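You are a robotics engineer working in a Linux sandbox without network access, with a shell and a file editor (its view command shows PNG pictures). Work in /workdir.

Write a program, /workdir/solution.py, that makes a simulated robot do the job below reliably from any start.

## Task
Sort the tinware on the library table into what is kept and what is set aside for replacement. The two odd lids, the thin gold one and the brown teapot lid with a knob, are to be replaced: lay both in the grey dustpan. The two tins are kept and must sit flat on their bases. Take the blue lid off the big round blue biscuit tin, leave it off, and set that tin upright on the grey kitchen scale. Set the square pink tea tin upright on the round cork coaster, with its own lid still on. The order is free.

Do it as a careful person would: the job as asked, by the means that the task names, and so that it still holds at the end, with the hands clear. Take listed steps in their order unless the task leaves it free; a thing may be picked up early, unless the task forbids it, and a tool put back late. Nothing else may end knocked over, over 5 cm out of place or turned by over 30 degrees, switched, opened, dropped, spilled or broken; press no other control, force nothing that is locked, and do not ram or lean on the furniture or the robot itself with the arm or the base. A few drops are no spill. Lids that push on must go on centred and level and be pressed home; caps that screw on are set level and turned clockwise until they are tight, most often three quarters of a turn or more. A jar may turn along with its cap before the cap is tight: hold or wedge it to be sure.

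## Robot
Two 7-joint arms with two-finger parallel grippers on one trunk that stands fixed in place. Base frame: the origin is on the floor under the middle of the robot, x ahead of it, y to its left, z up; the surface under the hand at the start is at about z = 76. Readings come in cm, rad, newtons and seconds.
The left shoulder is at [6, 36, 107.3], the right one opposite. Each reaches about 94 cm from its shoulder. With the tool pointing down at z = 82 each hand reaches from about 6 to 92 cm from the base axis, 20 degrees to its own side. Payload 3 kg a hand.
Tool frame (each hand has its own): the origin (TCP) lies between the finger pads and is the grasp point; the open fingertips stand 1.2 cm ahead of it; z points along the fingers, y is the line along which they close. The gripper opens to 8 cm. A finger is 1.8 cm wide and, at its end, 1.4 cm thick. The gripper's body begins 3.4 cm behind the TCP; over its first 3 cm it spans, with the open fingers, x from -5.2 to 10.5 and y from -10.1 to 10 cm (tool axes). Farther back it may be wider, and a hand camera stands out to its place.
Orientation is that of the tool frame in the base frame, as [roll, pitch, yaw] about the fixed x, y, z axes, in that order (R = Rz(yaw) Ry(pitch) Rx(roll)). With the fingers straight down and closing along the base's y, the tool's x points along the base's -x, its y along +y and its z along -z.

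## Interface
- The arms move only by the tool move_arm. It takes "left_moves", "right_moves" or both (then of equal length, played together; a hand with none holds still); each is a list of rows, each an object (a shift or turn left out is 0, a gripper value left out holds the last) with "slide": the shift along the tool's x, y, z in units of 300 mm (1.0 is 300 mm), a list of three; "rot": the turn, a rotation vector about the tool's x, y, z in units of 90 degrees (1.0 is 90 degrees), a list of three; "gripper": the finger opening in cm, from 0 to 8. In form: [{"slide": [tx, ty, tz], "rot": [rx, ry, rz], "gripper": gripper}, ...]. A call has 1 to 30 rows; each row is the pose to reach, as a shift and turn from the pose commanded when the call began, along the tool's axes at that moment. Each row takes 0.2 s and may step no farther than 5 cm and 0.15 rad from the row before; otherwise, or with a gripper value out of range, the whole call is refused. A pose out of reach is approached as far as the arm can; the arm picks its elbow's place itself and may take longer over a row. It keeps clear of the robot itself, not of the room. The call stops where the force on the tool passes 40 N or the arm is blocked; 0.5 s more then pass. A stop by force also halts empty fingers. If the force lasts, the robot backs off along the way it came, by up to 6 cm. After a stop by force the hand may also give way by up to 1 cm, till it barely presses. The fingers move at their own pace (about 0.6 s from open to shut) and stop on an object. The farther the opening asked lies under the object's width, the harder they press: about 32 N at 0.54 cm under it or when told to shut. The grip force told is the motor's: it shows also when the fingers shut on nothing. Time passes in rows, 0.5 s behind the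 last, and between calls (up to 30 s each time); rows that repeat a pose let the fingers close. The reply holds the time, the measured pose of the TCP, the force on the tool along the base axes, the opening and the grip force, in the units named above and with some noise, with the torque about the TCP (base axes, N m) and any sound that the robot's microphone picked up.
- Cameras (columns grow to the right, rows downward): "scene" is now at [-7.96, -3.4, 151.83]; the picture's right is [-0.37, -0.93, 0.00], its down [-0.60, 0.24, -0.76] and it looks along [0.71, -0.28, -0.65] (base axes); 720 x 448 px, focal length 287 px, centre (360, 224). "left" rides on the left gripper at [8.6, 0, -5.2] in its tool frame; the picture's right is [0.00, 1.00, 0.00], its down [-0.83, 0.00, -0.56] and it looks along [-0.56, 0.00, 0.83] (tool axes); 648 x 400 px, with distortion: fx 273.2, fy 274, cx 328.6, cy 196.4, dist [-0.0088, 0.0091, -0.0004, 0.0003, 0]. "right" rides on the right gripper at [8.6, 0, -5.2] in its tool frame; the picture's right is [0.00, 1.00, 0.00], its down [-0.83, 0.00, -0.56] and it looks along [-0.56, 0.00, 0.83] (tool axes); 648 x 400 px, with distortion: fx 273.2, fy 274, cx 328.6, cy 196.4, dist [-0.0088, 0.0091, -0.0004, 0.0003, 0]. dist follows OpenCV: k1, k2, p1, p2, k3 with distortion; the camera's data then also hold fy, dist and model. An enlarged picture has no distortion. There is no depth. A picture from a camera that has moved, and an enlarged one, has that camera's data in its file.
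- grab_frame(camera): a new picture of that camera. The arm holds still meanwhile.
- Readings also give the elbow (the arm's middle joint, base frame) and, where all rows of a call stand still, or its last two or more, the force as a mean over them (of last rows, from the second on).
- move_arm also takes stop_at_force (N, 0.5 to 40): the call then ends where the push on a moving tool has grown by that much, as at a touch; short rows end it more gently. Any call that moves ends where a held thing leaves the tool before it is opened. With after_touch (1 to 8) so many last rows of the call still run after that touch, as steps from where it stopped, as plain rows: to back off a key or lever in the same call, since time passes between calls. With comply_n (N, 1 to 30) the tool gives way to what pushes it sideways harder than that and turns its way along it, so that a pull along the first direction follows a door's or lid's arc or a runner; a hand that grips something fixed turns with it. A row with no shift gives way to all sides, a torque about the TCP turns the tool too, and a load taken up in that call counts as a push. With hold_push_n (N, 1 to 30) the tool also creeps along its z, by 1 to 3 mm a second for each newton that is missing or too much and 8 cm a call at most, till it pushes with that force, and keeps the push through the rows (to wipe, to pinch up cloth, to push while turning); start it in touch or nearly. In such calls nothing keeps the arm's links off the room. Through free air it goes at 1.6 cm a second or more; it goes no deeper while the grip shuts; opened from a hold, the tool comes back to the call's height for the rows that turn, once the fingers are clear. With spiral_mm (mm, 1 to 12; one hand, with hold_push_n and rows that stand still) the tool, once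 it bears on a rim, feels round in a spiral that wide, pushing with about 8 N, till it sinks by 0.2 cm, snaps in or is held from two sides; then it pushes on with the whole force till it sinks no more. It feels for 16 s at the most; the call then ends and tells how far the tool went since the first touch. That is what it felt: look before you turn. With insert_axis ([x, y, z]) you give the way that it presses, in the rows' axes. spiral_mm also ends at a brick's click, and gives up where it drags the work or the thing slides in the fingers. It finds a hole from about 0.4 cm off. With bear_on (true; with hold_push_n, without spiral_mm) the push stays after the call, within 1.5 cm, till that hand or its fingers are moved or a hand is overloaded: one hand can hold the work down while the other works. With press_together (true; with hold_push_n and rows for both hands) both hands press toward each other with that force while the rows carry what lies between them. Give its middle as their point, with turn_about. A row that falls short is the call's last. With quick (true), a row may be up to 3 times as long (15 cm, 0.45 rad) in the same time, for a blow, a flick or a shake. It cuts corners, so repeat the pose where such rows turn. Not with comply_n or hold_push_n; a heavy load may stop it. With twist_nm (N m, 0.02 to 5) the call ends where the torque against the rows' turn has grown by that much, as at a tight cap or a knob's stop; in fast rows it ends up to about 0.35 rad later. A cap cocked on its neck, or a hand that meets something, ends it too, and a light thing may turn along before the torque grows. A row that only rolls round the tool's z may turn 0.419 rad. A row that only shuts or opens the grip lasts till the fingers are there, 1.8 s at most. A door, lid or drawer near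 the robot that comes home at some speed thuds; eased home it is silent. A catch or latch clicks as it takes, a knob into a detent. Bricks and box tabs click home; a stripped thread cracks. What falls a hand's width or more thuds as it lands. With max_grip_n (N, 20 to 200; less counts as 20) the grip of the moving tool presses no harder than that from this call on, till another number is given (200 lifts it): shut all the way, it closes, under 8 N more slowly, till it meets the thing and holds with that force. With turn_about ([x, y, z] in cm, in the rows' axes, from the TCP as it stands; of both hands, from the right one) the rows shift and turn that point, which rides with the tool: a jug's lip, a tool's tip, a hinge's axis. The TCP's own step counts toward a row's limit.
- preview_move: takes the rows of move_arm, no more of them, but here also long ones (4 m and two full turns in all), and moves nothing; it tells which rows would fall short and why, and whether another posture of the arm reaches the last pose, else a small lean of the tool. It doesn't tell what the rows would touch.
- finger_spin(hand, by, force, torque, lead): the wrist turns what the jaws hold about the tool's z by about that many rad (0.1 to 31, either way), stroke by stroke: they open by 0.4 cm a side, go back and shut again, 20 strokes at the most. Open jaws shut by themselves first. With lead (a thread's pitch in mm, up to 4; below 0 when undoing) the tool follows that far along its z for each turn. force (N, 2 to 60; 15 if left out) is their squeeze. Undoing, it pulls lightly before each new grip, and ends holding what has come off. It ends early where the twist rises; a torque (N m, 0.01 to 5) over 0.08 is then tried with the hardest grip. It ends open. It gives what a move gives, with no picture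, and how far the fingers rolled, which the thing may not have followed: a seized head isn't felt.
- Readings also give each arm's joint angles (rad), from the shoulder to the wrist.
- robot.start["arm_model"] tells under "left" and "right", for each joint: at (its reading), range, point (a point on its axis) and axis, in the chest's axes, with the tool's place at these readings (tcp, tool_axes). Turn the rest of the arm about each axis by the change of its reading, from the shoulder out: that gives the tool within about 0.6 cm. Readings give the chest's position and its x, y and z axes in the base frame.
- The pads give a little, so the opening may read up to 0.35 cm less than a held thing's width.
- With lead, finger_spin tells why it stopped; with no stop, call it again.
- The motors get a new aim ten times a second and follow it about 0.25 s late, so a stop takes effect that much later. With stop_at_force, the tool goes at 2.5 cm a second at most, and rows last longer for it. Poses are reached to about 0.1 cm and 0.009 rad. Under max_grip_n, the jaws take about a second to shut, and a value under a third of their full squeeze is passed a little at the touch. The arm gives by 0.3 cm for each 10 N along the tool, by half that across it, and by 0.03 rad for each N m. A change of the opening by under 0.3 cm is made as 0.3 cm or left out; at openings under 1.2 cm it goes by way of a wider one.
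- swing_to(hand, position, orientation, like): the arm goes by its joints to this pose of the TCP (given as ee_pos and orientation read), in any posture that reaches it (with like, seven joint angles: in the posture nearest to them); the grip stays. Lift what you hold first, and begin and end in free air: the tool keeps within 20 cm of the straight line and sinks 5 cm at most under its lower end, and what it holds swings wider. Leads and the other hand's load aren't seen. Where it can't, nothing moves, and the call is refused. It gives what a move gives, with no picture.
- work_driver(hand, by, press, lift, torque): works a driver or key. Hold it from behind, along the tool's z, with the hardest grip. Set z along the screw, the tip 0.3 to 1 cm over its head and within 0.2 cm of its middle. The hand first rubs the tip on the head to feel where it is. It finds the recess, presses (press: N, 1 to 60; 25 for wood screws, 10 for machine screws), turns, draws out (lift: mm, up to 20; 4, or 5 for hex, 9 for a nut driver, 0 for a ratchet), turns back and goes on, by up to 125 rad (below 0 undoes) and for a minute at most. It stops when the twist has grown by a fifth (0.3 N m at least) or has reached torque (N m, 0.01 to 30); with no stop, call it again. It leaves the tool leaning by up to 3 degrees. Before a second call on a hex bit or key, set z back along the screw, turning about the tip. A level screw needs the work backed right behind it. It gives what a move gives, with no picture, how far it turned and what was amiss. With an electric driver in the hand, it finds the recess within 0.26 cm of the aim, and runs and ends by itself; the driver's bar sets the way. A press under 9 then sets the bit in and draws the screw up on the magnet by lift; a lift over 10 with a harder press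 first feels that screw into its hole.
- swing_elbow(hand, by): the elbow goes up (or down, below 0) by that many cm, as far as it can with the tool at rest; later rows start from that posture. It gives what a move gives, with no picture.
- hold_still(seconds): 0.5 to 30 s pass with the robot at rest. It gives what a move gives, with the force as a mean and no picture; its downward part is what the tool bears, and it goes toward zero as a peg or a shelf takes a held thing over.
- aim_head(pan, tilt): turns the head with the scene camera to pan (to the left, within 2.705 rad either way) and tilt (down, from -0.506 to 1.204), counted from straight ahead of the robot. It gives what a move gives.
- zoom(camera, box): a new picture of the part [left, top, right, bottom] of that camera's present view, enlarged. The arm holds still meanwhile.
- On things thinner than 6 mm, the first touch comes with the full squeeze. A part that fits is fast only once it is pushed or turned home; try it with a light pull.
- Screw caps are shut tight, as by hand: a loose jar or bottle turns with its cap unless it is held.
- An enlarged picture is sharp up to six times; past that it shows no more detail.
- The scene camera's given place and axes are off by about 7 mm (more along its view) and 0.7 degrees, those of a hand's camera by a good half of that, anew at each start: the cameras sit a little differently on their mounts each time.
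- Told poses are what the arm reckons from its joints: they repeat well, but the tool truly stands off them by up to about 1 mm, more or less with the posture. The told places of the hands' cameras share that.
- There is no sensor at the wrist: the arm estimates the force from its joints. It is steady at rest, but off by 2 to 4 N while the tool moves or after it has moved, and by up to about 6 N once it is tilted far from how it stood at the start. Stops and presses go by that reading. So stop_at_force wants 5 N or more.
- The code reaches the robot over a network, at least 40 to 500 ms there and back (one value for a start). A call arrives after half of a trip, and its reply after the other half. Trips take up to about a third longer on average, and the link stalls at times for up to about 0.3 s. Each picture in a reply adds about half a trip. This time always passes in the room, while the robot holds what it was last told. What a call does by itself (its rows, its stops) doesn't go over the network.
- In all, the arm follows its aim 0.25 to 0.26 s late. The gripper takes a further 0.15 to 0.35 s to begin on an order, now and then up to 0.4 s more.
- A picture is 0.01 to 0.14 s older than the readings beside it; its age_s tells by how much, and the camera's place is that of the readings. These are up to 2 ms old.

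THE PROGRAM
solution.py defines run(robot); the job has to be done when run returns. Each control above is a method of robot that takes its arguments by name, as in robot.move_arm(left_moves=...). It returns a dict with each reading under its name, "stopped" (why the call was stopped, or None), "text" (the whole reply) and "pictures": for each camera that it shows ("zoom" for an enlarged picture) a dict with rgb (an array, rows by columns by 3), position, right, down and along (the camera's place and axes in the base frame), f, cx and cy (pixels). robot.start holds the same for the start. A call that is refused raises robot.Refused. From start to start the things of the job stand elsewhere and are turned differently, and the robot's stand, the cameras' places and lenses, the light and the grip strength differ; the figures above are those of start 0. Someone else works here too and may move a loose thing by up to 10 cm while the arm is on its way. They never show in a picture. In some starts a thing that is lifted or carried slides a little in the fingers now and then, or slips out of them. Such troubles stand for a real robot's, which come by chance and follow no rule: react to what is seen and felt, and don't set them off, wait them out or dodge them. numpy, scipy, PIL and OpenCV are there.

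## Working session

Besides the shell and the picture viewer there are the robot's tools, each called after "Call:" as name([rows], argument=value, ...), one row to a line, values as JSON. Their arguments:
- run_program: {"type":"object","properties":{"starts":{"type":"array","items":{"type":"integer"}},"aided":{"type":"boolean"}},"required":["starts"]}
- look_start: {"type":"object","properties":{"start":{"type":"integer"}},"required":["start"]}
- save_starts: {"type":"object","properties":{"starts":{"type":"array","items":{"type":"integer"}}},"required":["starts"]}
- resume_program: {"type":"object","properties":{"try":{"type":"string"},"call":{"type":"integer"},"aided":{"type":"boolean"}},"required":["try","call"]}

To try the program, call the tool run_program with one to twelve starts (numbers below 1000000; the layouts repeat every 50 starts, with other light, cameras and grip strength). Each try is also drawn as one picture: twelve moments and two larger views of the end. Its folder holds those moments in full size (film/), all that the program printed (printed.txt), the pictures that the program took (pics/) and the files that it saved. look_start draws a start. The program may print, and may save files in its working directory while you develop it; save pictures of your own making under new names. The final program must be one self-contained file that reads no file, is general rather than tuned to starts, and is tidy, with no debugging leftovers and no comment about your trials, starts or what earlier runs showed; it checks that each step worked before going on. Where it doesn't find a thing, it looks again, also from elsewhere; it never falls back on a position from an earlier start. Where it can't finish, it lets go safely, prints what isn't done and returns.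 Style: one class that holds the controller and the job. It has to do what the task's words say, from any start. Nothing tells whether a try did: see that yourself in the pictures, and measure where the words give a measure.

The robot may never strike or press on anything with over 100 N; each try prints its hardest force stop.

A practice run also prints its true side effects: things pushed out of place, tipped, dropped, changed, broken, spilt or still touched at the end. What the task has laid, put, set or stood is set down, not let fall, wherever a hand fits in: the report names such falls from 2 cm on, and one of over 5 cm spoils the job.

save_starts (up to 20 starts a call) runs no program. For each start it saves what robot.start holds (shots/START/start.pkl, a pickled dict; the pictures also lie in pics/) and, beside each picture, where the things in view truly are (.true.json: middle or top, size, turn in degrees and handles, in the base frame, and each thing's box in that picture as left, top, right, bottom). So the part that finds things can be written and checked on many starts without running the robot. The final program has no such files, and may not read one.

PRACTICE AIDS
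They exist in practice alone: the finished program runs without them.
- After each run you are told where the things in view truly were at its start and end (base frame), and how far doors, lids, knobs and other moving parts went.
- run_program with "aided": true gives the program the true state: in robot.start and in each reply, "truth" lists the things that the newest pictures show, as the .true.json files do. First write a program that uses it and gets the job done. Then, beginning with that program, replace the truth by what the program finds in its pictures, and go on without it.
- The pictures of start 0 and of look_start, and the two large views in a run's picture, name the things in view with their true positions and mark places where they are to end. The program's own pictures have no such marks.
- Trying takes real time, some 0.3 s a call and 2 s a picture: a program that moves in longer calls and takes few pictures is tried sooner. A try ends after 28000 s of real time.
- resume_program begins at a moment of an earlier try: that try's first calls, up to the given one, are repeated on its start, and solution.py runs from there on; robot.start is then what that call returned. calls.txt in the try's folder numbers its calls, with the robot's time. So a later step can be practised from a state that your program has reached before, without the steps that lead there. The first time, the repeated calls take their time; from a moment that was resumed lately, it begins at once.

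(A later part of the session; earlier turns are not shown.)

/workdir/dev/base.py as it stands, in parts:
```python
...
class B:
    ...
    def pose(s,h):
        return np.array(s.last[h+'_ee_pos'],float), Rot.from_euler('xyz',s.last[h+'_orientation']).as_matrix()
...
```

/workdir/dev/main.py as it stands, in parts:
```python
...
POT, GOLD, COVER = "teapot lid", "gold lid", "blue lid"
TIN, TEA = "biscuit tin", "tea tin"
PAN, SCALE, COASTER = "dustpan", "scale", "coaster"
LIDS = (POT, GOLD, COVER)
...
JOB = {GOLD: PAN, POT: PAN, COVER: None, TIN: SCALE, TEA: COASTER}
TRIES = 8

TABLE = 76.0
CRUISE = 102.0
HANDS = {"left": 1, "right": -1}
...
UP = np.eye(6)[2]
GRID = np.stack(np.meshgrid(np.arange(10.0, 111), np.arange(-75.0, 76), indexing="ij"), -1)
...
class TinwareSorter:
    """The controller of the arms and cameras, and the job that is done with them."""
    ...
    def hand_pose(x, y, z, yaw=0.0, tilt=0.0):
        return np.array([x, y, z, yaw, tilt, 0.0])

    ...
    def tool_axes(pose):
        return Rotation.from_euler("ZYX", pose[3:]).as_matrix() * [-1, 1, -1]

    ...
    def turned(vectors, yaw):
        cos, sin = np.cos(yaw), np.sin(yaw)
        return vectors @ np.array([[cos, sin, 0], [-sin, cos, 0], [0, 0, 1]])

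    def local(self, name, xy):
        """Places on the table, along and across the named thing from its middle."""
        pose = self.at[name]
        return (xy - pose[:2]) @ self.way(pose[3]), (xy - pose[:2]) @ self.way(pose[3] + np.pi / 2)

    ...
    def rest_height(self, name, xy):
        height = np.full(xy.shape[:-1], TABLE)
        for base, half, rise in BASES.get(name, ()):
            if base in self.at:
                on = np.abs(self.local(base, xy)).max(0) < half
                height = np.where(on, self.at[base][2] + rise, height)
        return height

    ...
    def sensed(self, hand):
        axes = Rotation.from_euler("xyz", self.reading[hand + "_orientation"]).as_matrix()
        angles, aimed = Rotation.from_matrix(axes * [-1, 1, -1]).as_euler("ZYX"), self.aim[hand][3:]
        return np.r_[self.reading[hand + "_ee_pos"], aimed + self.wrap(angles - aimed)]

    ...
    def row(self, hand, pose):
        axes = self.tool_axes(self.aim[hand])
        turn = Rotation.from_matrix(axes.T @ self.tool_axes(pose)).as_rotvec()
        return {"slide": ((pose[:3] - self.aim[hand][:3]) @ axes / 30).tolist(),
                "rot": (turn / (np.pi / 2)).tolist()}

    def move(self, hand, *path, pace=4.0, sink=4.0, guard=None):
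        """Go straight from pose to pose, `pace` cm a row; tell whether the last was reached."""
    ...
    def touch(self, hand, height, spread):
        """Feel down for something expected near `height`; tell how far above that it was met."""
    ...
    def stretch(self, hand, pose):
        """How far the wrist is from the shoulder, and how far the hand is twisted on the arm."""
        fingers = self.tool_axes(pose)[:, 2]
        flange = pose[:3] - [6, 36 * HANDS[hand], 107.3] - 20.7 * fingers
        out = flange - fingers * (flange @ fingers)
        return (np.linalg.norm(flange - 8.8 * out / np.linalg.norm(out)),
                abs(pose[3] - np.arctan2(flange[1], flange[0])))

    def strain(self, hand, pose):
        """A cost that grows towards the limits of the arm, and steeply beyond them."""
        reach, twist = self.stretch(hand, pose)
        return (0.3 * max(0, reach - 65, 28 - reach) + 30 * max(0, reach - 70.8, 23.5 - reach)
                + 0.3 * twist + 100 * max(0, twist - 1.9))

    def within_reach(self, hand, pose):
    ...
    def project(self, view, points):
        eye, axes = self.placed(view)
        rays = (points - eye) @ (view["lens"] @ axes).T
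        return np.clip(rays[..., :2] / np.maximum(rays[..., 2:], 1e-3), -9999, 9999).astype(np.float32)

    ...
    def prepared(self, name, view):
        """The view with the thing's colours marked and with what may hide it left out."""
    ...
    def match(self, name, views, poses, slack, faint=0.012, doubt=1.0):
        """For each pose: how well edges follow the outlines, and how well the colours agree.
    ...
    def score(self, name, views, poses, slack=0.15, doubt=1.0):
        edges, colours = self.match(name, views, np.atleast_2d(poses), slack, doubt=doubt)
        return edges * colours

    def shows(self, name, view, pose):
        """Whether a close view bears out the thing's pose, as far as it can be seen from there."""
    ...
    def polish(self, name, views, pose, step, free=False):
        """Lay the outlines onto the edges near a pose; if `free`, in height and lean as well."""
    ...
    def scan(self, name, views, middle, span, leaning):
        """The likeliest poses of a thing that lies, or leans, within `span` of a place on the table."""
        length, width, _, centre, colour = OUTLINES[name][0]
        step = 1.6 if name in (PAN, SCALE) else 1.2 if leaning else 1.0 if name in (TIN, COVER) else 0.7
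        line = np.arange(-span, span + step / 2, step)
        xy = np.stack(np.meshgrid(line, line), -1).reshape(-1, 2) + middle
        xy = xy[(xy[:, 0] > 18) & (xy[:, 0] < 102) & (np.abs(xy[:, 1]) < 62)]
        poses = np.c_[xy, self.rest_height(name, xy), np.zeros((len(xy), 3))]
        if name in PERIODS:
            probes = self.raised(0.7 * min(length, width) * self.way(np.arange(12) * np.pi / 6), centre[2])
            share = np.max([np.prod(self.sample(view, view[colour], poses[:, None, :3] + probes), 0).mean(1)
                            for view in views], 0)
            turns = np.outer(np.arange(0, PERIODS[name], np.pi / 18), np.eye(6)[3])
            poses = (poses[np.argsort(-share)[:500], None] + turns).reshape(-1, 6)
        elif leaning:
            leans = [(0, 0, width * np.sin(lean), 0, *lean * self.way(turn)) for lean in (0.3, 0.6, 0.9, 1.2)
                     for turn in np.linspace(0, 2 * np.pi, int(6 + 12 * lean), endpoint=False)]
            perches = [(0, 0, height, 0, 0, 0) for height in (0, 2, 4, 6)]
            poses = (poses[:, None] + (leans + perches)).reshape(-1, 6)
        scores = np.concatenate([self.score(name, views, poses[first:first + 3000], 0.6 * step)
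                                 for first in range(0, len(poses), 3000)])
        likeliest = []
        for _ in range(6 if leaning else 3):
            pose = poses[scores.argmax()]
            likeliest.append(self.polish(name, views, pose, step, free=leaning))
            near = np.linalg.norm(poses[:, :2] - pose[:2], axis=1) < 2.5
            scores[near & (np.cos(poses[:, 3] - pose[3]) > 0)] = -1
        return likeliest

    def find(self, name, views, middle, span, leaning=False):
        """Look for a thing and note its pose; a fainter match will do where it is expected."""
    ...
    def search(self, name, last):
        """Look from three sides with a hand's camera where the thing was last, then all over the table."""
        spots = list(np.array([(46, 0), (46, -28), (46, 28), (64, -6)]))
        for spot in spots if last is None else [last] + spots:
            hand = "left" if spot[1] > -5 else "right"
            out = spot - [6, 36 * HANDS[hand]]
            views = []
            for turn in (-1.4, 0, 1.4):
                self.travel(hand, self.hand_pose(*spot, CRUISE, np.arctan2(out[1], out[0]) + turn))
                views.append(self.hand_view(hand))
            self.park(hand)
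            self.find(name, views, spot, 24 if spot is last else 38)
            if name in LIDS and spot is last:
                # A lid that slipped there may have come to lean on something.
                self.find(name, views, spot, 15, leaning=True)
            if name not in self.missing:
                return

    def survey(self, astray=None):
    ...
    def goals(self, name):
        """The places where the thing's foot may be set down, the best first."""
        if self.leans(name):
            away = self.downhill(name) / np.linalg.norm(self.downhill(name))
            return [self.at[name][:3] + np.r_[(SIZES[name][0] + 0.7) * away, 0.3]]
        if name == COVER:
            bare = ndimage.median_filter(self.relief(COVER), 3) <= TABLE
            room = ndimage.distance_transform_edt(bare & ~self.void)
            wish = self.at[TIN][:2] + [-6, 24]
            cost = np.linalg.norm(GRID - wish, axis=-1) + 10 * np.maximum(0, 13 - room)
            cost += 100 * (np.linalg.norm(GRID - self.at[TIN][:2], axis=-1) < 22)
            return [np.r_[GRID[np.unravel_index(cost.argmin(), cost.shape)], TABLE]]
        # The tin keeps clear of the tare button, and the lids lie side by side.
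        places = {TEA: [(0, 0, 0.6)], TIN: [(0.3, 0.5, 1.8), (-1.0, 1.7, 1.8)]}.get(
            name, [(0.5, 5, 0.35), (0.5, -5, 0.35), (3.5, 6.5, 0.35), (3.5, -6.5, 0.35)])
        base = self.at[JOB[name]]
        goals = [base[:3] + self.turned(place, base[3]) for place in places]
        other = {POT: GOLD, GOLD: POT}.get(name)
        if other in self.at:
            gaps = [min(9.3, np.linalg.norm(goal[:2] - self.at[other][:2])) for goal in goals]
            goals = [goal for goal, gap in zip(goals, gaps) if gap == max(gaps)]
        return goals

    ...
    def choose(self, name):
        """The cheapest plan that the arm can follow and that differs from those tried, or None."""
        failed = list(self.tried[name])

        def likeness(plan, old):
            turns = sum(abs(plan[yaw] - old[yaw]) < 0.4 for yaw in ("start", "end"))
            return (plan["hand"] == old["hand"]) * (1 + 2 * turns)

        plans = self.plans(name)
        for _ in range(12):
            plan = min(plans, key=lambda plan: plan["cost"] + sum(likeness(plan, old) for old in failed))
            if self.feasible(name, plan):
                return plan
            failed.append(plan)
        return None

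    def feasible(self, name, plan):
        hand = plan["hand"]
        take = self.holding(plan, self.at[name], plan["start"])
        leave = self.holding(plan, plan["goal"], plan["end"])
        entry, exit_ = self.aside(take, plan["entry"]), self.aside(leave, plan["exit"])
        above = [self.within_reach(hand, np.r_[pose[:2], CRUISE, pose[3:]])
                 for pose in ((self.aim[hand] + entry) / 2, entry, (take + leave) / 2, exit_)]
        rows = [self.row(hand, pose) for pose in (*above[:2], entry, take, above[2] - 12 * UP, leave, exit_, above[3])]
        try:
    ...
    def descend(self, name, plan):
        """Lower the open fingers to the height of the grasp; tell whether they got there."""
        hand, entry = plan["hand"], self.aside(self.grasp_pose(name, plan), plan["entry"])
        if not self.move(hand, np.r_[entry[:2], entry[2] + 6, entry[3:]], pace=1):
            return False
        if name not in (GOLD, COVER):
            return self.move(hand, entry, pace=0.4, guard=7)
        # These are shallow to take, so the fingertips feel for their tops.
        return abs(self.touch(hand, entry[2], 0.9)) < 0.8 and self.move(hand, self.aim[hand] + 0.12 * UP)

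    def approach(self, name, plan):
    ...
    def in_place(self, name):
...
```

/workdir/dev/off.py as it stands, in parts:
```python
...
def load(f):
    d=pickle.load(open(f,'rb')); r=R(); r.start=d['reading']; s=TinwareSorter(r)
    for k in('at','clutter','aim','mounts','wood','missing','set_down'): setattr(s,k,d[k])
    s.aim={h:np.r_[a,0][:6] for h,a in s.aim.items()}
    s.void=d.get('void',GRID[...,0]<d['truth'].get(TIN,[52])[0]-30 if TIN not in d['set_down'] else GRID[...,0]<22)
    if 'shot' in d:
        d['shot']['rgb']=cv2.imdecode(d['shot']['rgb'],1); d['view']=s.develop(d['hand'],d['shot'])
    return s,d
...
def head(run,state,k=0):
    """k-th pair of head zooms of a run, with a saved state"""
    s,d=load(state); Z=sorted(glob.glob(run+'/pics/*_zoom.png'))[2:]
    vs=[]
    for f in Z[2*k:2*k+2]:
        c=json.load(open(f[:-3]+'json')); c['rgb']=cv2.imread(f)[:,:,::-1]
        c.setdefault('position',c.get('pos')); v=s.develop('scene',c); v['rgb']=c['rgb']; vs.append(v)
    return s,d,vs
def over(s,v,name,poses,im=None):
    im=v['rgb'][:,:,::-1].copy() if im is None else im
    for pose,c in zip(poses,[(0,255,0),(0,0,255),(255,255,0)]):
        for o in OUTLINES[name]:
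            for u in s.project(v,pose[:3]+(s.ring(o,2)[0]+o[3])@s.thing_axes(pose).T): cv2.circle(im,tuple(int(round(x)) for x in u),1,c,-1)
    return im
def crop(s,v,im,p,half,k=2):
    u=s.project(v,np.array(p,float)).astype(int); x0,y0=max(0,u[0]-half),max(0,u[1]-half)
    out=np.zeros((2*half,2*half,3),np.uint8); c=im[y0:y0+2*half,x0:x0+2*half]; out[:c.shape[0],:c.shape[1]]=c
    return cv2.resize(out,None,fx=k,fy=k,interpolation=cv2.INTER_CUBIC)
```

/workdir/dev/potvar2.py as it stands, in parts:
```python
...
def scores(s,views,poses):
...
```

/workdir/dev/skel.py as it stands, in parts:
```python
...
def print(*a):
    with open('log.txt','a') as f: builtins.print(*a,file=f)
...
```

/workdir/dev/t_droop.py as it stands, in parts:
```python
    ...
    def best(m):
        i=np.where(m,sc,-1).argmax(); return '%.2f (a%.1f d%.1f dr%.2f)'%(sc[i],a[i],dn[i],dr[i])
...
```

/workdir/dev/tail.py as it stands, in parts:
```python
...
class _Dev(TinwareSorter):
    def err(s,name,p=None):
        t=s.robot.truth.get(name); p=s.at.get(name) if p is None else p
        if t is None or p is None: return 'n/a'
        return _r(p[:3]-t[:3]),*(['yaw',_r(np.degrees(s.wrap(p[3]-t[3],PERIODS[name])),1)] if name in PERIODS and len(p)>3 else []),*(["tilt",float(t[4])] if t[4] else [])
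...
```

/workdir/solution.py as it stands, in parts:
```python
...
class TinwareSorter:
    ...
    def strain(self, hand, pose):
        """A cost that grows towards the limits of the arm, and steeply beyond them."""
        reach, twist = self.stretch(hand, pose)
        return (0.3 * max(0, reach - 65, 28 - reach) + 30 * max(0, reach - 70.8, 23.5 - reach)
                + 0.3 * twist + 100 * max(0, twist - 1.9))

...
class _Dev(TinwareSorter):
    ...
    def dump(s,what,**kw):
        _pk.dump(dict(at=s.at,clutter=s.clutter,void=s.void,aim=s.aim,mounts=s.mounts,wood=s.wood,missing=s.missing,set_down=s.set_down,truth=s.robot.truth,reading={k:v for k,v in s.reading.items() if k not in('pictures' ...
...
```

View /tmp/a.png

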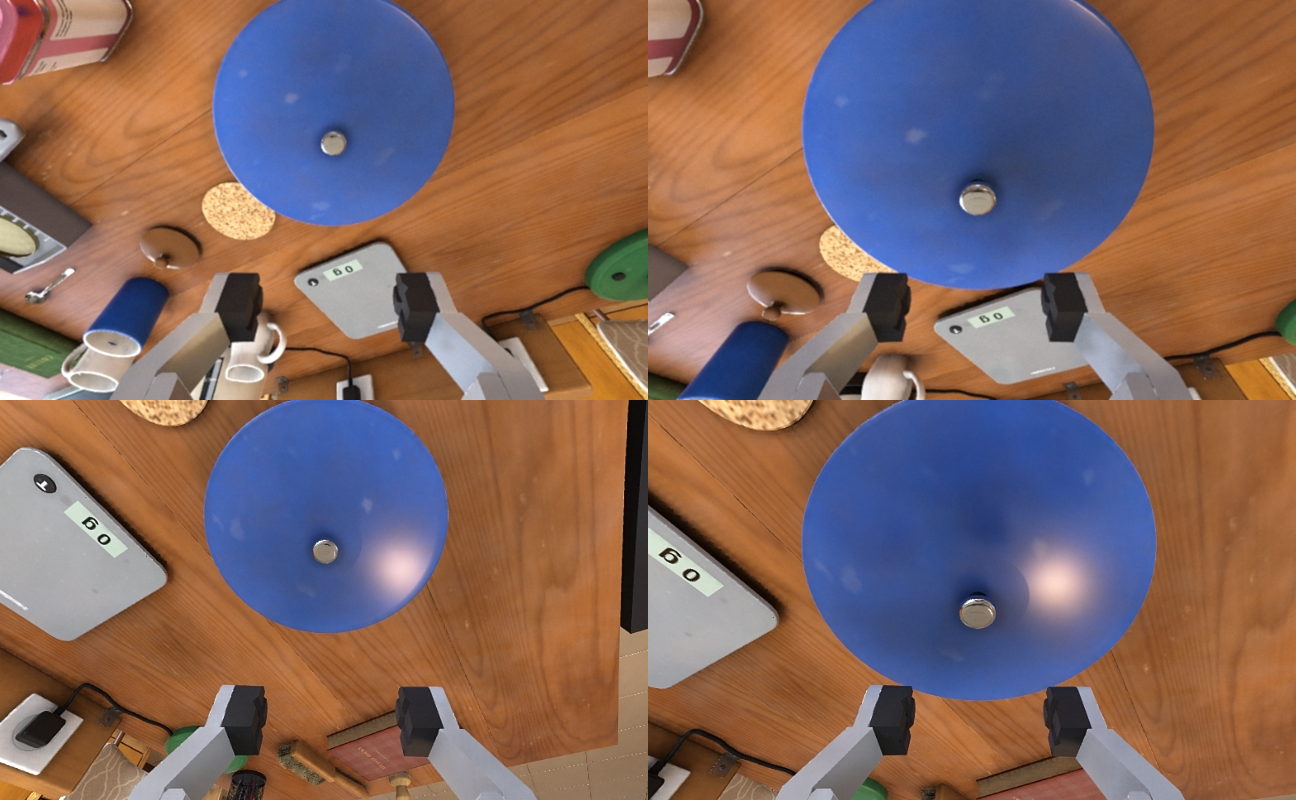

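Call:
run_program(starts=[21], aided=true)

```text
start 21: the program ran to its end; ended at 683 s after 362 calls; force stops 0; side effects: none; picture: runs/034_start21/film.png
truly, at the start (base frame, cm): wax tin lid middle [40.2, 9.0, 85.2], turned -90.0 degrees; dustpan top [32.0, -37.0, 76.5], turned -90.0 degrees; teapot lid middle [53.0, -22.0, 78.0], turned -90.0 degrees; biscuit tin middle [47.0, 10.0, 80.2], turned -90.0 degrees; kitchen scale pan top [79.8, -1.0, 77.8], turned -90.0 degrees; tea tin middle [27.4, -5.3, 81.6], turned -80.0 degrees; coaster middle [53.1, -8.5, 76.3], turned 8.0 degrees; lid middle [47.0, 10.0, 84.8], turned -90.0 degrees; mug middle [59.0, -36.0, 80.7], turned -70.0 degrees; kettle switch middle [71.7, -38.1, 79.8], turned to 0.0 degrees (shut 0.0, open 14.0); milk jug middle [75.0, -21.0, 81.0], turned 90.0 degrees; mug middle [64.0, -50.0, 80.7], turned -120.0 degrees; dustpan middle [32.0, -33.2, 79.2], turned -90.0 degrees; teaspoon middle [49.0, -47.0, 76.7], turned -85.0 degrees; kettle middle [81.6, -38.3, 87.4], turned -105.0 degrees; kitchen scale tare button middle [69.4, -6.5, 77.9], slid to -0.0 (shut 0.0, open 0.2)
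truly, at the end (base frame, cm): wax tin lid middle [38.4, -40.9, 76.8], turned -86.0 degrees; dustpan top [32.0, -37.0, 76.5], turned -90.0 degrees; teapot lid middle [53.0, -22.0, 78.0], turned -90.0 degrees; biscuit tin middle [47.0, 10.0, 80.2], turned -90.0 degrees; kitchen scale pan top [79.8, -1.0, 77.8], turned -90.0 degrees; tea tin middle [53.2, -8.7, 82.2], turned -74.0 degrees; coaster middle [53.1, -8.5, 76.3], turned 8.0 degrees; teaspoon middle [49.0, -47.0, 76.7], turned -85.0 degrees; book middle [56.0, -68.0, 77.5], turned -179.0 degrees; book middle [57.0, 56.0, 77.5], turned 38.0 degrees; dustpan middle [32.0, -33.2, 79.2], turned -90.0 degrees; felt dauber middle [63.0, 72.0, 78.9], turned -90.0 degrees; mug middle [64.0, -50.0, 80.7], turned -120.0 degrees; water jug middle [58.0, -89.0, 86.5], turned 70.0 degrees; right table drawer middle [36.1, -63.3, 65.3], slid to 0.0 (shut 0.0, open 28.1)
truly, parts that move: kettle switch turns from 0 (shut) to 14 (open) degrees: 0 at the start, 0 to 0 on the way, 0 at the end; kitchen scale tare button slides from 0 (shut) to 2 (open) mm: -0 at the start, -0 to -0 on the way, -0 at the end; right table drawer slides from 0 (shut) to 281 (open) mm: 0 at the start, 0 to 0 on the way, 0 at the end; middle table drawer slides from 0 (shut) to 281 (open) mm: 0 at the start, 0 to 0 on the way, 0 at the end; left table drawer slides from 0 (shut) to 281 (open) mm: 0 at the start, 0 to 0 on the way, 0 at the end
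Not done: the teapot lid is not in its place on the dustpan; the blue lid is not off its tin; the biscuit tin is not in its place on the scale
```

```bash
cd /workdir && grep -v "^  preview" runs/034_start21/log.txt | head -24 | cut -c1-250; grep "^  preview" runs/034_start21/log.txt | head -13 | cut -c1-170; cat > /tmp/c.py <<'EOF'
import sys; sys.path.insert(0,'/workdir/dev')
from off import *
V=[f for f in sorted(glob.glob('/workdir/runs/034_start21/view_*.pkl')) if pickle.load(open(f,'rb'))['tag']=='approach blue lid']
ims=[]
for f in V[:2]:
    s,d=load(f); v=s.prepared(COVER,d['view']); p=s.at[COVER]
    print(f[-12:],p.round(2),np.round(d['truth'][COVER],2),s.match(COVER,[v],p[None],0.15,doubt=0.1),s.wood,s.shows(COVER,v,p))
    u=s.project(v,p[:3]+[0,0,1.35]+np.array([[5,0,0],[-5,0,0],[0,5,0],[0,-5,0],[0,8.8,0],[0,-8.8,0]])).astype(int)
    print([np.round(v['tone'][min(max(b,0),399),min(max(a,0),647)].astype(float),2).tolist() for a,b in u])
EOF
python3 /tmp/c.py
```

```text
mounts 1689 [-0.68, -0.49, -1.87, -0.22, -0.19, -0.31] [0.17, 0.19, -0.33, 0.28, 0.3, -0.32] [-0.19, -0.2, -0.38, -0.07, 0.12, 0.35]
mounts 1710 [-0.72, -0.52, -1.9, -0.21, -0.21, -0.3] [0.18, 0.19, -0.33, 0.28, 0.3, -0.31] [-0.2, -0.2, -0.38, -0.07, 0.11, 0.35]
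survey t=44 call 22 tea tin 0.89, biscuit tin 0.91, blue lid 0.90, dustpan 0.61, scale 0.81, gold lid 0.91, teapot lid 0.72, coaster 0.91 
plan gold lid {'hand': 'right', 'tilt': 0.0, 'offset': [0.0, -4.35, 1.4], 'goal': [38.27, -40.94, 76.35], 'start': 0.26, 'end': 0.26, 'entry': 0.0, 'exit': 0.0, 'cost': 4.42, 'cramped': 0.0}
  touch -0.45
  approach True ([-0.17, -0.39, 0.95], 'tilt', 4.0) shows 0.94 0.87 0.75 call 33
  in_hand True w 0.17 f 32.4 [0.1, -4.35, 1.6] ([-0.07, -0.13, 0.38], 'tilt', 4.0) shows 0.79 call 36
  route 27 top 11.6
  in_hand True w 0.17 f 31.7 [0.1, -4.35, 1.6] ([-0.14, -0.09, 0.39], 'tilt', 4.0) shows 0.75 call 38
  touch 0.08
survey t=96 call 46 tea tin 0.89, biscuit tin 0.93, blue lid 0.92, dustpan 0.61, scale 0.81, gold lid 0.92, teapot lid 0.73, coaster 0.91 
plan teapot lid None
plan blue lid {'hand': 'left', 'tilt': 0.0, 'offset': [0.0, 0.0, 3.2], 'goal': [41.0, 34.0, 76.0], 'start': -0.52, 'end': -0.52, 'entry': 0.0, 'exit': 0.0, 'cost': 1.22, 'cramped': 0.0}
  touch -0.90
  approach False ([-0.23, 0.11, 0.8],) shows 0.91 0.70 call 67
  FIND blue lid LEAN 8s [0.0, 0.0] left True 0.89 ([-0.03, 0.0, 0.8],) call 77 survey
survey t=156 call 77 tea tin 0.89, biscuit tin 0.93, blue lid 0.92, dustpan 0.62, scale 0.81, gold lid 0.92, teapot lid 0.73, coaster 0.91, blue lid 0.89, blue lid 0.89 
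plan teapot lid None
plan blue lid {'hand': 'left', 'tilt': 0.0, 'offset': [0.0, 0.0, 3.2], 'goal': [41.0, 34.0, 76.0], 'start': 0.0, 'end': 0.0, 'entry': 0.0, 'exit': 0.0, 'cost': 1.29, 'cramped': 0.0}
  touch -0.90
  approach False ([-0.16, -0.13, 0.8],) shows 0.90 0.66 call 98
  SWING swing_elbow left None [0.6, -1.0, -1.0, 2.4, -0.8, 1.5, 0.3] -> [-0.3, -0.5, -0.3, 2.4, -0.2, 1.1, -0.3] [38.05, 61.97, 109.99] call 109
  SWING swing_to left None [-0.3, -0.5, -0.3, 2.4, -0.2, 1.1, -0.3] -> [-0.1, -0.5, -0.5, 2.4, -0.3, 1.2, -0.2] [38.04, 62.03, 110.06] call 110
  FIND blue lid LEAN 8s [0.0, 0.0] left True 0.89 ([-0.01, -0.01, 0.8],) call 110 survey
  preview left hand would fall short: row 6, 7, 8 (row 6: the arm would meet the other arm; short by 5.6 cm and 0.0 rad; no clear posture reaches the 
  preview left hand would fall short: row 6, 7, 8 (row 6: the arm would meet the other arm; short by 4.6 cm and 0.0 rad; another posture of the arm re
  preview left hand would fall short: row 6, 7, 8 (row 6: the arm would meet the other arm; short by 5.7 cm and 0.087 rad; no clear posture reaches th
  preview left hand would fall short: row 6, 7, 8 (row 6: the arm would meet the other arm; short by 4.7 cm and 0.175 rad; another posture of the arm 
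  preview left hand would fall short: row 6, 7, 8 (row 6: the arm would meet the other arm; short by 5.7 cm and 0.175 rad; another posture of the arm 
  preview left hand would fall short: row 6, 7, 8 (row 6: the arm would meet the other arm; short by 4.4 cm and 0.07 rad; no clear posture reaches the
  preview left hand would fall short: row 6, 7, 8 (row 6: the arm would meet the other arm; short by 5.6 cm and 0.0 rad; no clear posture reaches the 
  preview left hand would fall short: row 6, 7, 8 (row 6: the arm would meet the other arm; short by 8.3 cm and 2.426 rad; another posture of the arm 
  preview left hand would fall short: row 6, 7, 8 (row 6: the arm would meet the other arm; short by 7.9 cm and 0.471 rad; no clear posture reaches th
  preview left hand would fall short: row 6, 7, 8 (row 6: the arm would meet the other arm; short by 5.7 cm and 0.087 rad; no clear posture reaches th
  preview left hand would fall short: row 6, 7, 8 (row 6: the arm would meet the other arm; short by 4.6 cm and 0.0 rad; another posture of the arm re
  preview left hand would fall short: row 8 (row 8: the arm would meet the other arm; short by 18.6 cm and 0.0 rad; another posture of the arm reaches
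  preview left hand would fall short: row 6, 7, 8 (row 6: the arm would meet the other arm; short by 5.7 cm and 0.0 rad; no clear posture reaches the 
view_062.pkl [46.55  9.87 83.9   0.    0.    0.  ] [47.   10.   83.1  -1.57  0.  ] (array([0.75343943]), array([1.])) {'left': array([5.0725636, 4.611076 , 4.073237 ], dtype=float32), 'right': array([5.0281696, 4.5668874, 4.0370264], dtype=float32), 'scene': array([4.9860563, 4.4667826, 3.8890307], dtype=float32)} True
[[1.26, 0.12, 0.05], [1.33, 0.1, -0.01], [1.28, 0.11, -0.16], [1.34, 0.09, 0.13], [1.25, 0.12, -0.09], [1.31, 0.1, 0.22]]
view_064.pkl [46.84 10.06 83.9   0.    0.    0.  ] [47.   10.   83.1  -1.57  0.  ] (array([0.77357388]), array([1.])) {'left': array([5.0725636, 4.611076 , 4.073237 ], dtype=float32), 'right': array([5.0281696, 4.5668874, 4.0370264], dtype=float32), 'scene': array([4.9860563, 4.4667826, 3.8890307], dtype=float32)} True
[[1.3, 0.13, -0.11], [1.31, 0.13, -0.13], [1.22, 0.11, -0.27], [1.33, 0.08, 0.09], [1.21, 0.13, -0.2], [1.35, 0.09, 0.2]]
```

```bash
cd /workdir && (sed '/^def run(robot):/,$d' dev/main.py; cat <<'EOF'
def run(robot):
    import json, re
    s=TinwareSorter(robot); out=[]
    s.aim={h:s.sensed(h) for h in HANDS}
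    for hand,yaws in(('left',(-2.6,-2.1,-1.57,-1.05,-0.5,0,0.5)),('right',(-1.57,-0.8,0,0.8,1.57))):
      for tilt in(0,-0.4,0.4):
        for y in((-46,-40,-34,-28,-22) if hand=='left' else (-46,-36,-26)):
          for x in(23,26,29,32,35):
            for yaw in yaws:
                p=s.hand_pose(x,y,80,yaw,tilt)
                mid=s.hand_pose(50,-15,CRUISE,yaw,tilt)
                rows=[s.row(hand,q) for q in((s.aim[hand]+mid)/2,mid,mid-15*UP,p+3*UP,p)]
                try: t=robot.preview_move(**{hand+'_moves':rows})['text']
                except robot.Refused as e: t='refused short '+str(e)
                out.append((hand,p.tolist(),t[:200]))
    json.dump(out,open('reach.json','w'))
EOF
) > solution.py; python3 -c "import solution"
```

```text
(no output)
```

Call:
resume_program(try="034_start21", call=46, aided=true)

```text
start 21: the program ran to its end; ended at 171 s after 750 calls; force stops 0; side effects: none; picture: runs/035_start21/film.png
truly, at the start (base frame, cm): wax tin lid middle [40.2, 9.0, 85.2], turned -90.0 degrees; dustpan top [32.0, -37.0, 76.5], turned -90.0 degrees; teapot lid middle [53.0, -22.0, 78.0], turned -90.0 degrees; biscuit tin middle [47.0, 10.0, 80.2], turned -90.0 degrees; kitchen scale pan top [79.8, -1.0, 77.8], turned -90.0 degrees; tea tin middle [27.4, -5.3, 81.6], turned -80.0 degrees; coaster middle [53.1, -8.5, 76.3], turned 8.0 degrees; lid middle [47.0, 10.0, 84.8], turned -90.0 degrees; mug middle [59.0, -36.0, 80.7], turned -70.0 degrees; kettle switch middle [71.7, -38.1, 79.8], turned to 0.0 degrees (shut 0.0, open 14.0); milk jug middle [75.0, -21.0, 81.0], turned 90.0 degrees; mug middle [64.0, -50.0, 80.7], turned -120.0 degrees; dustpan middle [32.0, -33.2, 79.2], turned -90.0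 degrees; teaspoon middle [49.0, -47.0, 76.7], turned -85.0 degrees; kettle middle [81.6, -38.3, 87.4], turned -105.0 degrees; kitchen scale tare button middle [69.4, -6.5, 77.9], slid to -0.0 (shut 0.0, open 0.2)
truly, at the end (base frame, cm): wax tin lid middle [38.4, -40.9, 76.8], turned -86.0 degrees; dustpan top [32.0, -37.0, 76.5], turned -90.0 degrees; teapot lid middle [53.0, -22.0, 78.0], turned -90.0 degrees; biscuit tin middle [47.0, 10.0, 80.2], turned -90.0 degrees; kitchen scale pan top [79.8, -1.0, 77.8], turned -90.0 degrees; tea tin middle [27.4, -5.3, 81.6], turned -80.0 degrees; coaster middle [53.1, -8.5, 76.3], turned 8.0 degrees; teaspoon middle [49.0, -47.0, 76.7], turned -85.0 degrees; book middle [56.0, -68.0, 77.5], turned -179.0 degrees; book middle [57.0, 56.0, 77.5], turned 38.0 degrees; felt dauber middle [63.0, 72.0, 78.9], turned -90.0 degrees; dustpan middle [32.0, -33.2, 79.2], turned -90.0 degrees; mug middle [64.0, -50.0, 80.7], turned -120.0 degrees; water jug middle [58.0, -89.0, 86.5], turned 70.0 degrees; right table drawer middle [36.1, -63.3, 65.3], slid to 0.0 (shut 0.0, open 28.1)
truly, parts that move: kettle switch turns from 0 (shut) to 14 (open) degrees: 0 at the start, 0 to 0 on the way, 0 at the end; kitchen scale tare button slides from 0 (shut) to 2 (open) mm: -0 at the start, -0 to -0 on the way, -0 at the end; right table drawer slides from 0 (shut) to 281 (open) mm: 0 at the start, 0 to 0 on the way, 0 at the end; middle table drawer slides from 0 (shut) to 281 (open) mm: 0 at the start, 0 to 0 on the way, 0 at the end
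```

```bash
cd /workdir && cp dev/main_033.py solution.py && cp runs/035_start21/reach.json dev/reach.json && cat > dev/reachmap.py <<'EOF'
import sys; sys.path.insert(0,'/workdir/dev')
from off import *
import re,collections
R=json.load(open('/workdir/dev/reach.json')); s,d=load('/workdir/runs/034_start21/plan_046.pkl')
T=collections.OrderedDict()
for hand,p,t in R:
    p=np.array(p); c='.' if 'short' not in t else 'O' if 'other arm' in t else 'x'
    if c=='.' and s.strain(hand,p)>8: c=','
    if c!='.' and c!=',' and s.strain(hand,p)>8: c='-'
    T.setdefault((hand,round(p[4],1)),{}).setdefault(p[1],{}).setdefault(p[0],[]).append(c)
print(". ok   O other arm   x other refusal   - refused and model knows   , ok but model forbids; columns x=23,26,29,32,35; within: yaws")
for k,v in T.items():
    print(k)
    for y,r in v.items(): print('  y',y,'  '.join(''.join(c) for c in r.values()))
print(collections.Counter(re.sub(r'[\d.]+','#',t.split('(')[-1])[:70] for _,_,t in R if 'short' in t).most_common(6))
EOF
python3 dev/reachmap.py
```

```text
. ok   O other arm   x other refusal   - refused and model knows   , ok but model forbids; columns x=23,26,29,32,35; within: yaws
('left', np.float64(0.0))
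  y -46.0 -------  -------  -------  -------  -------
  y -40.0 OOOOOOO  OOOOOOO  OOOOOOO  -------  -------
  y -34.0 OOOOOOO  OOOOOOO  OO.OOOO  .......  .......
  y -28.0 ..xx..O  .......  .......  .......  .......
  y -22.0 .......  .......  .......  .......  .......
('left', np.float64(-0.4))
  y -46.0 -OOOO--  --OO---  -,O.---  --,.---  --,,---
  y -40.0 OOxOOO-  ...OOO-  ....OO-  .....O-  ,.....-
  y -34.0 ..xOOOO  ...OOOO  ....OOO  .....OO  ......O
  y -28.0 ...xOOO  ....OOO  .....OO  .....OO  .......
  y -22.0 .....OO  .....OO  ......O  .......  .......
('left', np.float64(0.4))
  y -46.0 -------  -------  -------  -------  -------
  y -40.0 ------O  ------.  ------.  ------,  -------
  y -34.0 OO--O..  OO--...  O---,..  O----..  O----..
  y -28.0 OOOO...  OOOO...  OOO....  .O.....  .......
  y -22.0 OOO....  OO.....  O......  .......  .......
('right', np.float64(0.0))
  y -46.0 -----  -----  -----  ,,,,,  ,,,,,
  y -36.0 -----  -----  -----  ,,,,,  ,,,,,
  y -26.0 -----  -----  -----  ,,,,,  ,,,,,
('right', np.float64(-0.4))
  y -46.0 -----  ---,,  --,,,  ,,,,,  ,,,,,
  y -36.0 -----  -----  -----  ,,-,,  ,,,,,
  y -26.0 -----  ,--,-  ,--,-  ,,,,,  ,,,,,
('right', np.float64(0.4))
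  y -46.0 -,,--  ,,,,-  ,..,-  ....,  ....,
  y -36.0 --,--  -,,,-  -,.,-  ,...,  ,...,
  y -26.0 --,,-  -,,,,  -,..,  ,....  ,....
[('row #: the arm would meet the other arm; short by # cm and # rad; no c', 163), ('row #: the arm is stretched; short by # cm and # rad; no clear posture', 85), ('# is at the shoulder); short by # cm and # rad; another posture of the', 68), ('row #: the arm would meet the other arm; short by # cm and # rad; anot', 25), ("row #: the arm would meet the robot's body; short by # cm and # rad; n", 17), ('# is at the shoulder); short by # cm and # rad; no clear posture reach', 15)]
```

```bash
cd /workdir && cat > dev/reachfit.py <<'EOF'
import sys; sys.path.insert(0,'/workdir/dev')
from off import *
R=json.load(open('/workdir/dev/reach.json')); s,d=load('/workdir/runs/034_start21/plan_046.pkl')
X=[(np.array(p),'short' not in t) for h,p,t in R if h=='left' and s.strain(h,np.array(p))<8]
y=np.array([ok for _,ok in X]); best=[]
for back in(6,10,14,17,20.7,25,30):
  for cx in(0,3,6,9,12):
    for cy in(-40,-36,-32):
      for cz in (None,95,107.3):
        P=np.array([p[:3]-back*s.tool_axes(p)[:,2] for p,_ in X])
        D=np.hypot(P[:,0]-cx,P[:,1]-cy) if cz is None else np.linalg.norm(P-[cx,cy,cz],axis=1)
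        th=np.arange(10,40,0.25); err=[((D>t)!=y).sum() for t in th]; i=int(np.argmin(err))
        best.append((err[i],back,cx,cy,cz,th[i],D[~y].max().round(1),D[y].min().round(1)))
print(len(y),(~y).sum()); 
for b in sorted(best,key=lambda b:b[0])[:6]: print(b)
print([b for b in best if b[1:4]==(20.7,6,-36)])
P=np.array([p[:3]-20.7*s.tool_axes(p)[:,2] for p,_ in X]); D=np.hypot(P[:,0]-6,P[:,1]+36)
for lo in range(16,32): m=(D>=lo)&(D<lo+1); print(lo,int(y[m].sum()),'/',int(m.sum()),end='; ')
EOF
python3 dev/reachfit.py; cat > /tmp/c.py <<'EOF'
import sys; sys.path.insert(0,'/workdir/dev')
from off import *
run='/workdir/runs/033_start21'
Z=sorted(glob.glob(run+'/pics/*_zoom.png'))[2:]; k=[i for i,z in enumerate(Z) if '167_' in z][0]//2
s,d,vs=head(run,'/workdir/runs/034_start21/plan_046.pkl',k)
print(); print('pan',s.at[PAN].round(2))
s.at[POT]=np.array([25.3,-40.9,76.35,0,0,0]); t=s.at[POT].copy()
v=[s.prepared(POT,x) for x in vs]; print('at truth',s.score(POT,v,t))
print([(p.round(1).tolist(),s.score(POT,v,p).round(2)) for p in s.scan(POT,v,(60,0),62,False)])
print(s.find(POT,vs,(60,0),62),s.at[POT].round(2),s.local(PAN,s.at[POT][:2]),s.in_place(POT))
im=over(s,vs[1],POT,[t,s.at[POT]]); im=over(s,vs[1],PAN,[s.at[PAN]],im)
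cv2.imwrite('/tmp/a.png',crop(s,vs[1],im,[32,-37,76],150,2))
EOF
python3 /tmp/c.py
```

```text
361 121
(np.int64(24), 14, 12, -40, 107.3, np.float64(22.5), np.float64(24.6), np.float64(20.3))
(np.int64(24), 17, 12, -40, 95, np.float64(18.25), np.float64(19.5), np.float64(13.7))
(np.int64(24), 17, 12, -40, 107.3, np.float64(21.0), np.float64(22.7), np.float64(18.0))
(np.int64(24), 20.7, 12, -40, 95, np.float64(19.0), np.float64(20.6), np.float64(13.6))
(np.int64(25), 17, 12, -40, None, np.float64(18.25), np.float64(19.5), np.float64(13.7))
(np.int64(25), 20.7, 12, -40, None, np.float64(18.25), np.float64(20.2), np.float64(13.0))
[(np.int64(39), 20.7, 6, -36, None, np.float64(20.5), np.float64(24.1), np.float64(18.8)), (np.int64(39), 20.7, 6, -36, 95, np.float64(21.25), np.float64(24.5), np.float64(19.4)), (np.int64(35), 20.7, 6, -36, 107.3, np.float64(21.75), np.float64(25.5), np.float64(19.9))]
16 0 / 12; 17 0 / 19; 18 5 / 16; 19 5 / 11; 20 5 / 21; 21 14 / 18; 22 19 / 21; 23 7 / 23; 24 24 / 27; 25 9 / 9; 26 26 / 26; 27 17 / 17; 28 8 / 8; 29 25 / 25; 30 19 / 19; 31 6 / 6; 
pan [ 31.67 -37.43  76.     4.7    0.     0.  ]
at truth [0.39274374]
[([99.5, 28.0, 76.0, 0.0, 0.0, 0.0], array([0.55])), ([24.9, -41.1, 76.4, 0.0, 0.0, 0.0], array([0.39])), ([98.7, -19.2, 76.0, 0.0, 0.0, 0.0], array([0.37]))]
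True [99.54 28.   76.    0.    0.    0.  ] (np.float64(-66.13046176578194), np.float64(67.1875140844504)) False
```

View /tmp/a.png

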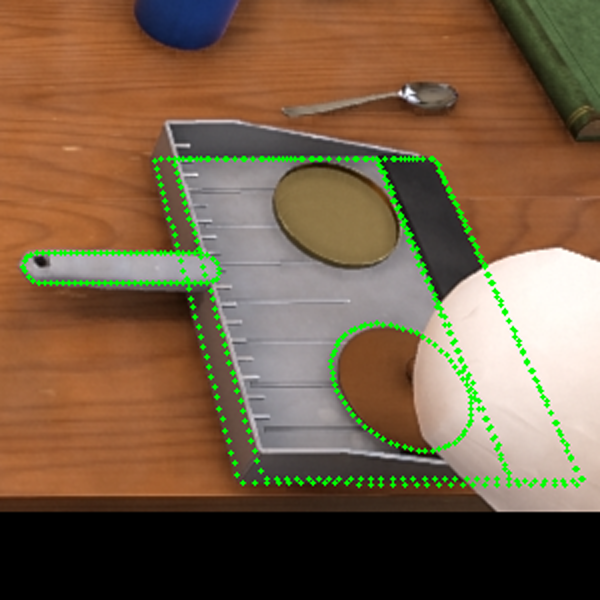

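```bash
cd /workdir && python3 - <<'EOF'
p='dev/main.py'; s=open(p).read()
def rep(a,b):
    global s
    assert s.count(a)==1,a
    s=s.replace(a,b)
# 1: the height follows the polished place
rep("""            pose = poses[scores.argmax()]
            likeliest.append(self.polish(name, views, pose, step, free=leaning))
            near =""","""            pose = poses[scores.argmax()]
            fitted = self.polish(name, views, pose, step, free=leaning)
            height = self.rest_height(name, fitted[:2])
            if not leaning and abs(height - fitted[2]) > 0.1:
                fitted = self.polish(name, views, np.r_[fitted[:2], height, fitted[3:]], step)
            likeliest.append(fitted)
            near =""")
rep("""        return abs(self.touch(hand, entry[2], 0.9)) < 0.8 and self.move(hand, self.aim[hand] + 0.12 * UP)
""","""        return -1.25 < self.touch(hand, entry[2], 1.4) < 0.8 and self.move(hand, self.aim[hand] + 0.12 * UP)
""")
# 2: the other shoulder, more places in the pan, more previews
rep('''        """A cost that grows towards the limits of the arm, and steeply beyond them."""
        reach, twist = self.stretch(hand, pose)
        return (0.3 * max(0, reach - 65, 28 - reach) + 30 * max(0, reach - 70.8, 23.5 - reach)
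                + 0.3 * twist + 100 * max(0, twist - 1.9))
''','''        """A cost that grows towards the arm's limits, and steeply beyond them or next to the other arm."""
        reach, twist = self.stretch(hand, pose)
        gap = np.linalg.norm(pose[:2] - 20.7 * self.tool_axes(pose)[:2, 2] - [12, -40 * HANDS[hand]])
        return (0.3 * max(0, reach - 65, 28 - reach) + 30 * max(0, reach - 70.8, 23.5 - reach)
                + 0.3 * twist + 100 * max(0, twist - 1.9) + 10 * max(0, 20.3 - gap))
''')
rep("""        # The tin keeps clear of the tare button, and the lids lie side by side.
        places = {TEA: [(0, 0, 0.6)], TIN: [(0.3, 0.5, 1.8), (-1.0, 1.7, 1.8)]}.get(
            name, [(0.5, 5, 0.35), (0.5, -5, 0.35), (3.5, 6.5, 0.35), (3.5, -6.5, 0.35)])
        base = self.at[JOB[name]]
        goals = [base[:3] + self.turned(place, base[3]) for place in places]
""","""        base = self.at[JOB[name]]
        goals = [base[:3] + self.turned(place, base[3]) for place in PLACES[JOB[name]]]
""")
rep("""TRIES = 8
""","""# Places on each base, the best first: the lids lie side by side, and the tin keeps off the tare button.
PLACES = {PAN: [(along, side * across, 0.35) for along, across in ((0.5, 5), (3.5, 6.5), (3.5, 4.3), (3.5, 3.2))
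                for side in (1, -1)],
          SCALE: [(0.3, 0.5, 1.8), (-1.0, 1.7, 1.8)], COASTER: [(0, 0, 0.6)]}
TRIES = 8
""")
rep("""        failed = list(self.tried[name])

        def likeness(plan, old):
            turns = sum(abs(plan[yaw] - old[yaw]) < 0.4 for yaw in ("start", "end"))
            return (plan["hand"] == old["hand"]) * (1 + 2 * turns)

        plans = self.plans(name)
        for _ in range(12):
            plan = min(plans, key=lambda plan: plan["cost"] + sum(likeness(plan, old) for old in failed))
            if self.feasible(name, plan):
                return plan
            failed.append(plan)
        return None
""","""        plans = self.plans(name)
        column = {key: np.array([plan[key] for plan in plans]) for key in ("hand", "start", "end", "cost")}

        def likeness(old):
            turns = sum(np.abs(column[yaw] - old[yaw]) < 0.4 for yaw in ("start", "end"))
            return (column["hand"] == old["hand"]) * (1 + 2 * turns)

        costs = column["cost"] + sum(map(likeness, self.tried[name]))
        for _ in range(30):
            best = costs.argmin()
            if self.feasible(name, plans[best]):
                return plans[best]
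            costs += likeness(plans[best])
            costs[best] = np.inf
        return None
""")
# 3: no candidates beyond the hands' reach; a search goes on until the hand's camera has seen the thing
rep("""        xy = xy[(xy[:, 0] > 18) & (xy[:, 0] < 102) & (np.abs(xy[:, 1]) < 62)]
""","""        xy = xy[(xy[:, 0] > 18) & (xy[:, 0] < (102 if name in (TIN, SCALE) else 90)) & (np.abs(xy[:, 1]) < 62)]
""")
rep("""            self.find(name, views, spot, 24 if spot is last else 38)
            if name in LIDS and spot is last:
                # A lid that slipped there may have come to lean on something.
                self.find(name, views, spot, 15, leaning=True)
            if name not in self.missing:
                return
""","""            found = self.find(name, views, spot, 24 if spot is last else 38)
            if name in LIDS and spot is last:
                # A lid that slipped there may have come to lean on something.
                found |= self.find(name, views, spot, 15, leaning=True)
            if found:
                return
""")
open(p,'w').write(s)
EOF
awk 'length>120' dev/main.py | wc -l
cat > dev/pantest.py <<'EOF'
import sys; sys.path.insert(0,'/workdir/dev')
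from off import *
import time
s,d=load('/workdir/runs/034_start21/plan_022.pkl'); at0={k:v.copy() for k,v in s.at.items()}
s.clutter[(GRID[...,0]<46)]=TABLE
f=lambda p:'%s t%+.1f end%+.1f %s c%.0f cr%.1f'%(p['hand'][0],p['tilt'],p['end'],np.round(s.local(PAN,p['goal'][:2]),1),p['cost'],p['cramped'])
for x in(29.5,32,35):
  for y in(-47,-42,-37,-30):
    for yaw in(-1.57,1.57):
        s.at={k:v.copy() for k,v in at0.items()}; s.at[PAN][[0,1,3]]=x,y,yaw; s.at[TEA][:2]=27,8
        t=time.time(); g=min(s.plans(GOLD),key=lambda p:p['cost']); s.at[GOLD][:3]=g['goal']
        p=min(s.plans(POT),key=lambda p:p['cost']); print(x,y,yaw,'| gold',f(g),'| pot',f(p),'%.1fs'%(time.time()-t))
EOF
python3 dev/pantest.py
```

```text
0
29.5 -47 -1.57 | gold r t+0.0 end+0.3 [0.5 5. ] c3 cr0.0 | pot r t+0.4 end-0.8 [ 3.5 -4.3] c9 cr0.0 0.3s
29.5 -47 1.57 | gold r t+0.0 end+0.3 [ 3.5 -6.5] c24 cr0.7 | pot l t-0.4 end-2.4 [3.5 3.2] c15 cr0.0 0.3s
29.5 -42 -1.57 | gold r t+0.0 end+0.5 [0.5 5. ] c5 cr0.0 | pot l t+0.4 end+0.8 [ 0.5 -5. ] c79 cr0.0 0.3s
29.5 -42 1.57 | gold l t+0.0 end+0.0 [ 0.5 -5. ] c6 cr0.0 | pot l t-0.4 end-2.4 [3.5 4.3] c8 cr0.0 0.3s
29.5 -37 -1.57 | gold r t+0.0 end+0.3 [3.5 6.5] c6 cr0.0 | pot l t-0.4 end-2.6 [ 3.5 -4.3] c11 cr0.0 0.4s
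29.5 -37 1.57 | gold l t+0.0 end+0.0 [ 0.5 -5. ] c3 cr0.0 | pot l t-0.4 end-2.4 [0.5 5. ] c5 cr0.0 0.3s
29.5 -30 -1.57 | gold l t+0.0 end+0.0 [0.5 5. ] c4 cr0.0 | pot l t-0.4 end-2.6 [ 3.5 -6.5] c7 cr0.0 0.4s
29.5 -30 1.57 | gold l t+0.0 end-1.3 [0.5 5. ] c1 cr0.0 | pot l t+0.0 end-0.8 [ 0.5 -5. ] c1 cr0.0 0.3s
32 -47 -1.57 | gold r t+0.0 end+0.0 [0.5 5. ] c2 cr0.0 | pot r t+0.4 end-0.8 [ 0.5 -5. ] c7 cr0.0 0.3s
32 -47 1.57 | gold r t+0.0 end-0.3 [ 0.5 -5. ] c4 cr0.0 | pot l t-0.4 end-2.4 [3.5 4.3] c10 cr0.0 0.3s
32 -42 -1.57 | gold r t+0.0 end+0.3 [0.5 5. ] c3 cr0.0 | pot r t+0.4 end-0.5 [ 3.5 -4.3] c9 cr0.0 0.3s
32 -42 1.57 | gold r t+0.0 end-0.3 [ 0.5 -5. ] c5 cr0.0 | pot l t-0.4 end-2.4 [3.5 6.5] c6 cr0.0 0.3s
32 -37 -1.57 | gold r t+0.0 end+0.3 [0.5 5. ] c3 cr0.0 | pot l t-0.4 end-2.6 [ 3.5 -6.5] c9 cr0.0 0.3s
32 -37 1.57 | gold l t+0.0 end+0.0 [ 0.5 -5. ] c3 cr0.0 | pot l t-0.4 end-2.1 [0.5 5. ] c5 cr0.0 0.3s
32 -30 -1.57 | gold r t+0.0 end+0.3 [0.5 5. ] c3 cr0.0 | pot l t-0.4 end-2.6 [ 3.5 -6.5] c7 cr0.0 0.3s
32 -30 1.57 | gold l t+0.0 end-1.3 [0.5 5. ] c1 cr0.0 | pot l t+0.0 end-0.8 [ 0.5 -5. ] c1 cr0.0 0.3s
35 -47 -1.57 | gold r t+0.0 end-0.3 [0.5 5. ] c1 cr0.0 | pot r t+0.4 end-0.8 [ 0.5 -5. ] c5 cr0.0 0.3s
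35 -47 1.57 | gold r t+0.0 end-0.3 [ 0.5 -5. ] c3 cr0.0 | pot r t+0.4 end-0.8 [0.5 5. ] c7 cr0.0 0.3s
35 -42 -1.57 | gold r t+0.0 end+0.3 [0.5 5. ] c1 cr0.0 | pot r t+0.4 end-0.8 [ 0.5 -5. ] c12 cr0.3 0.3s
35 -42 1.57 | gold r t+0.0 end-0.3 [ 0.5 -5. ] c3 cr0.0 | pot l t-0.4 end-1.8 [3.5 6.5] c6 cr0.0 0.3s
35 -37 -1.57 | gold r t+0.0 end+0.3 [0.5 5. ] c1 cr0.0 | pot l t-0.4 end-2.6 [ 3.5 -6.5] c10 cr0.0 0.3s
35 -37 1.57 | gold l t+0.0 end-0.5 [3.5 6.5] c3 cr0.0 | pot r t+0.0 end-0.8 [ 0.5 -5. ] c3 cr0.0 0.4s
35 -30 -1.57 | gold r t+0.0 end+0.3 [0.5 5. ] c2 cr0.0 | pot l t+0.0 end-0.8 [ 0.5 -5. ] c3 cr0.0 0.3s
35 -30 1.57 | gold l t+0.0 end-1.3 [0.5 5. ] c1 cr0.0 | pot l t+0.0 end-0.8 [ 0.5 -5. ] c1 cr0.0 0.3s
```

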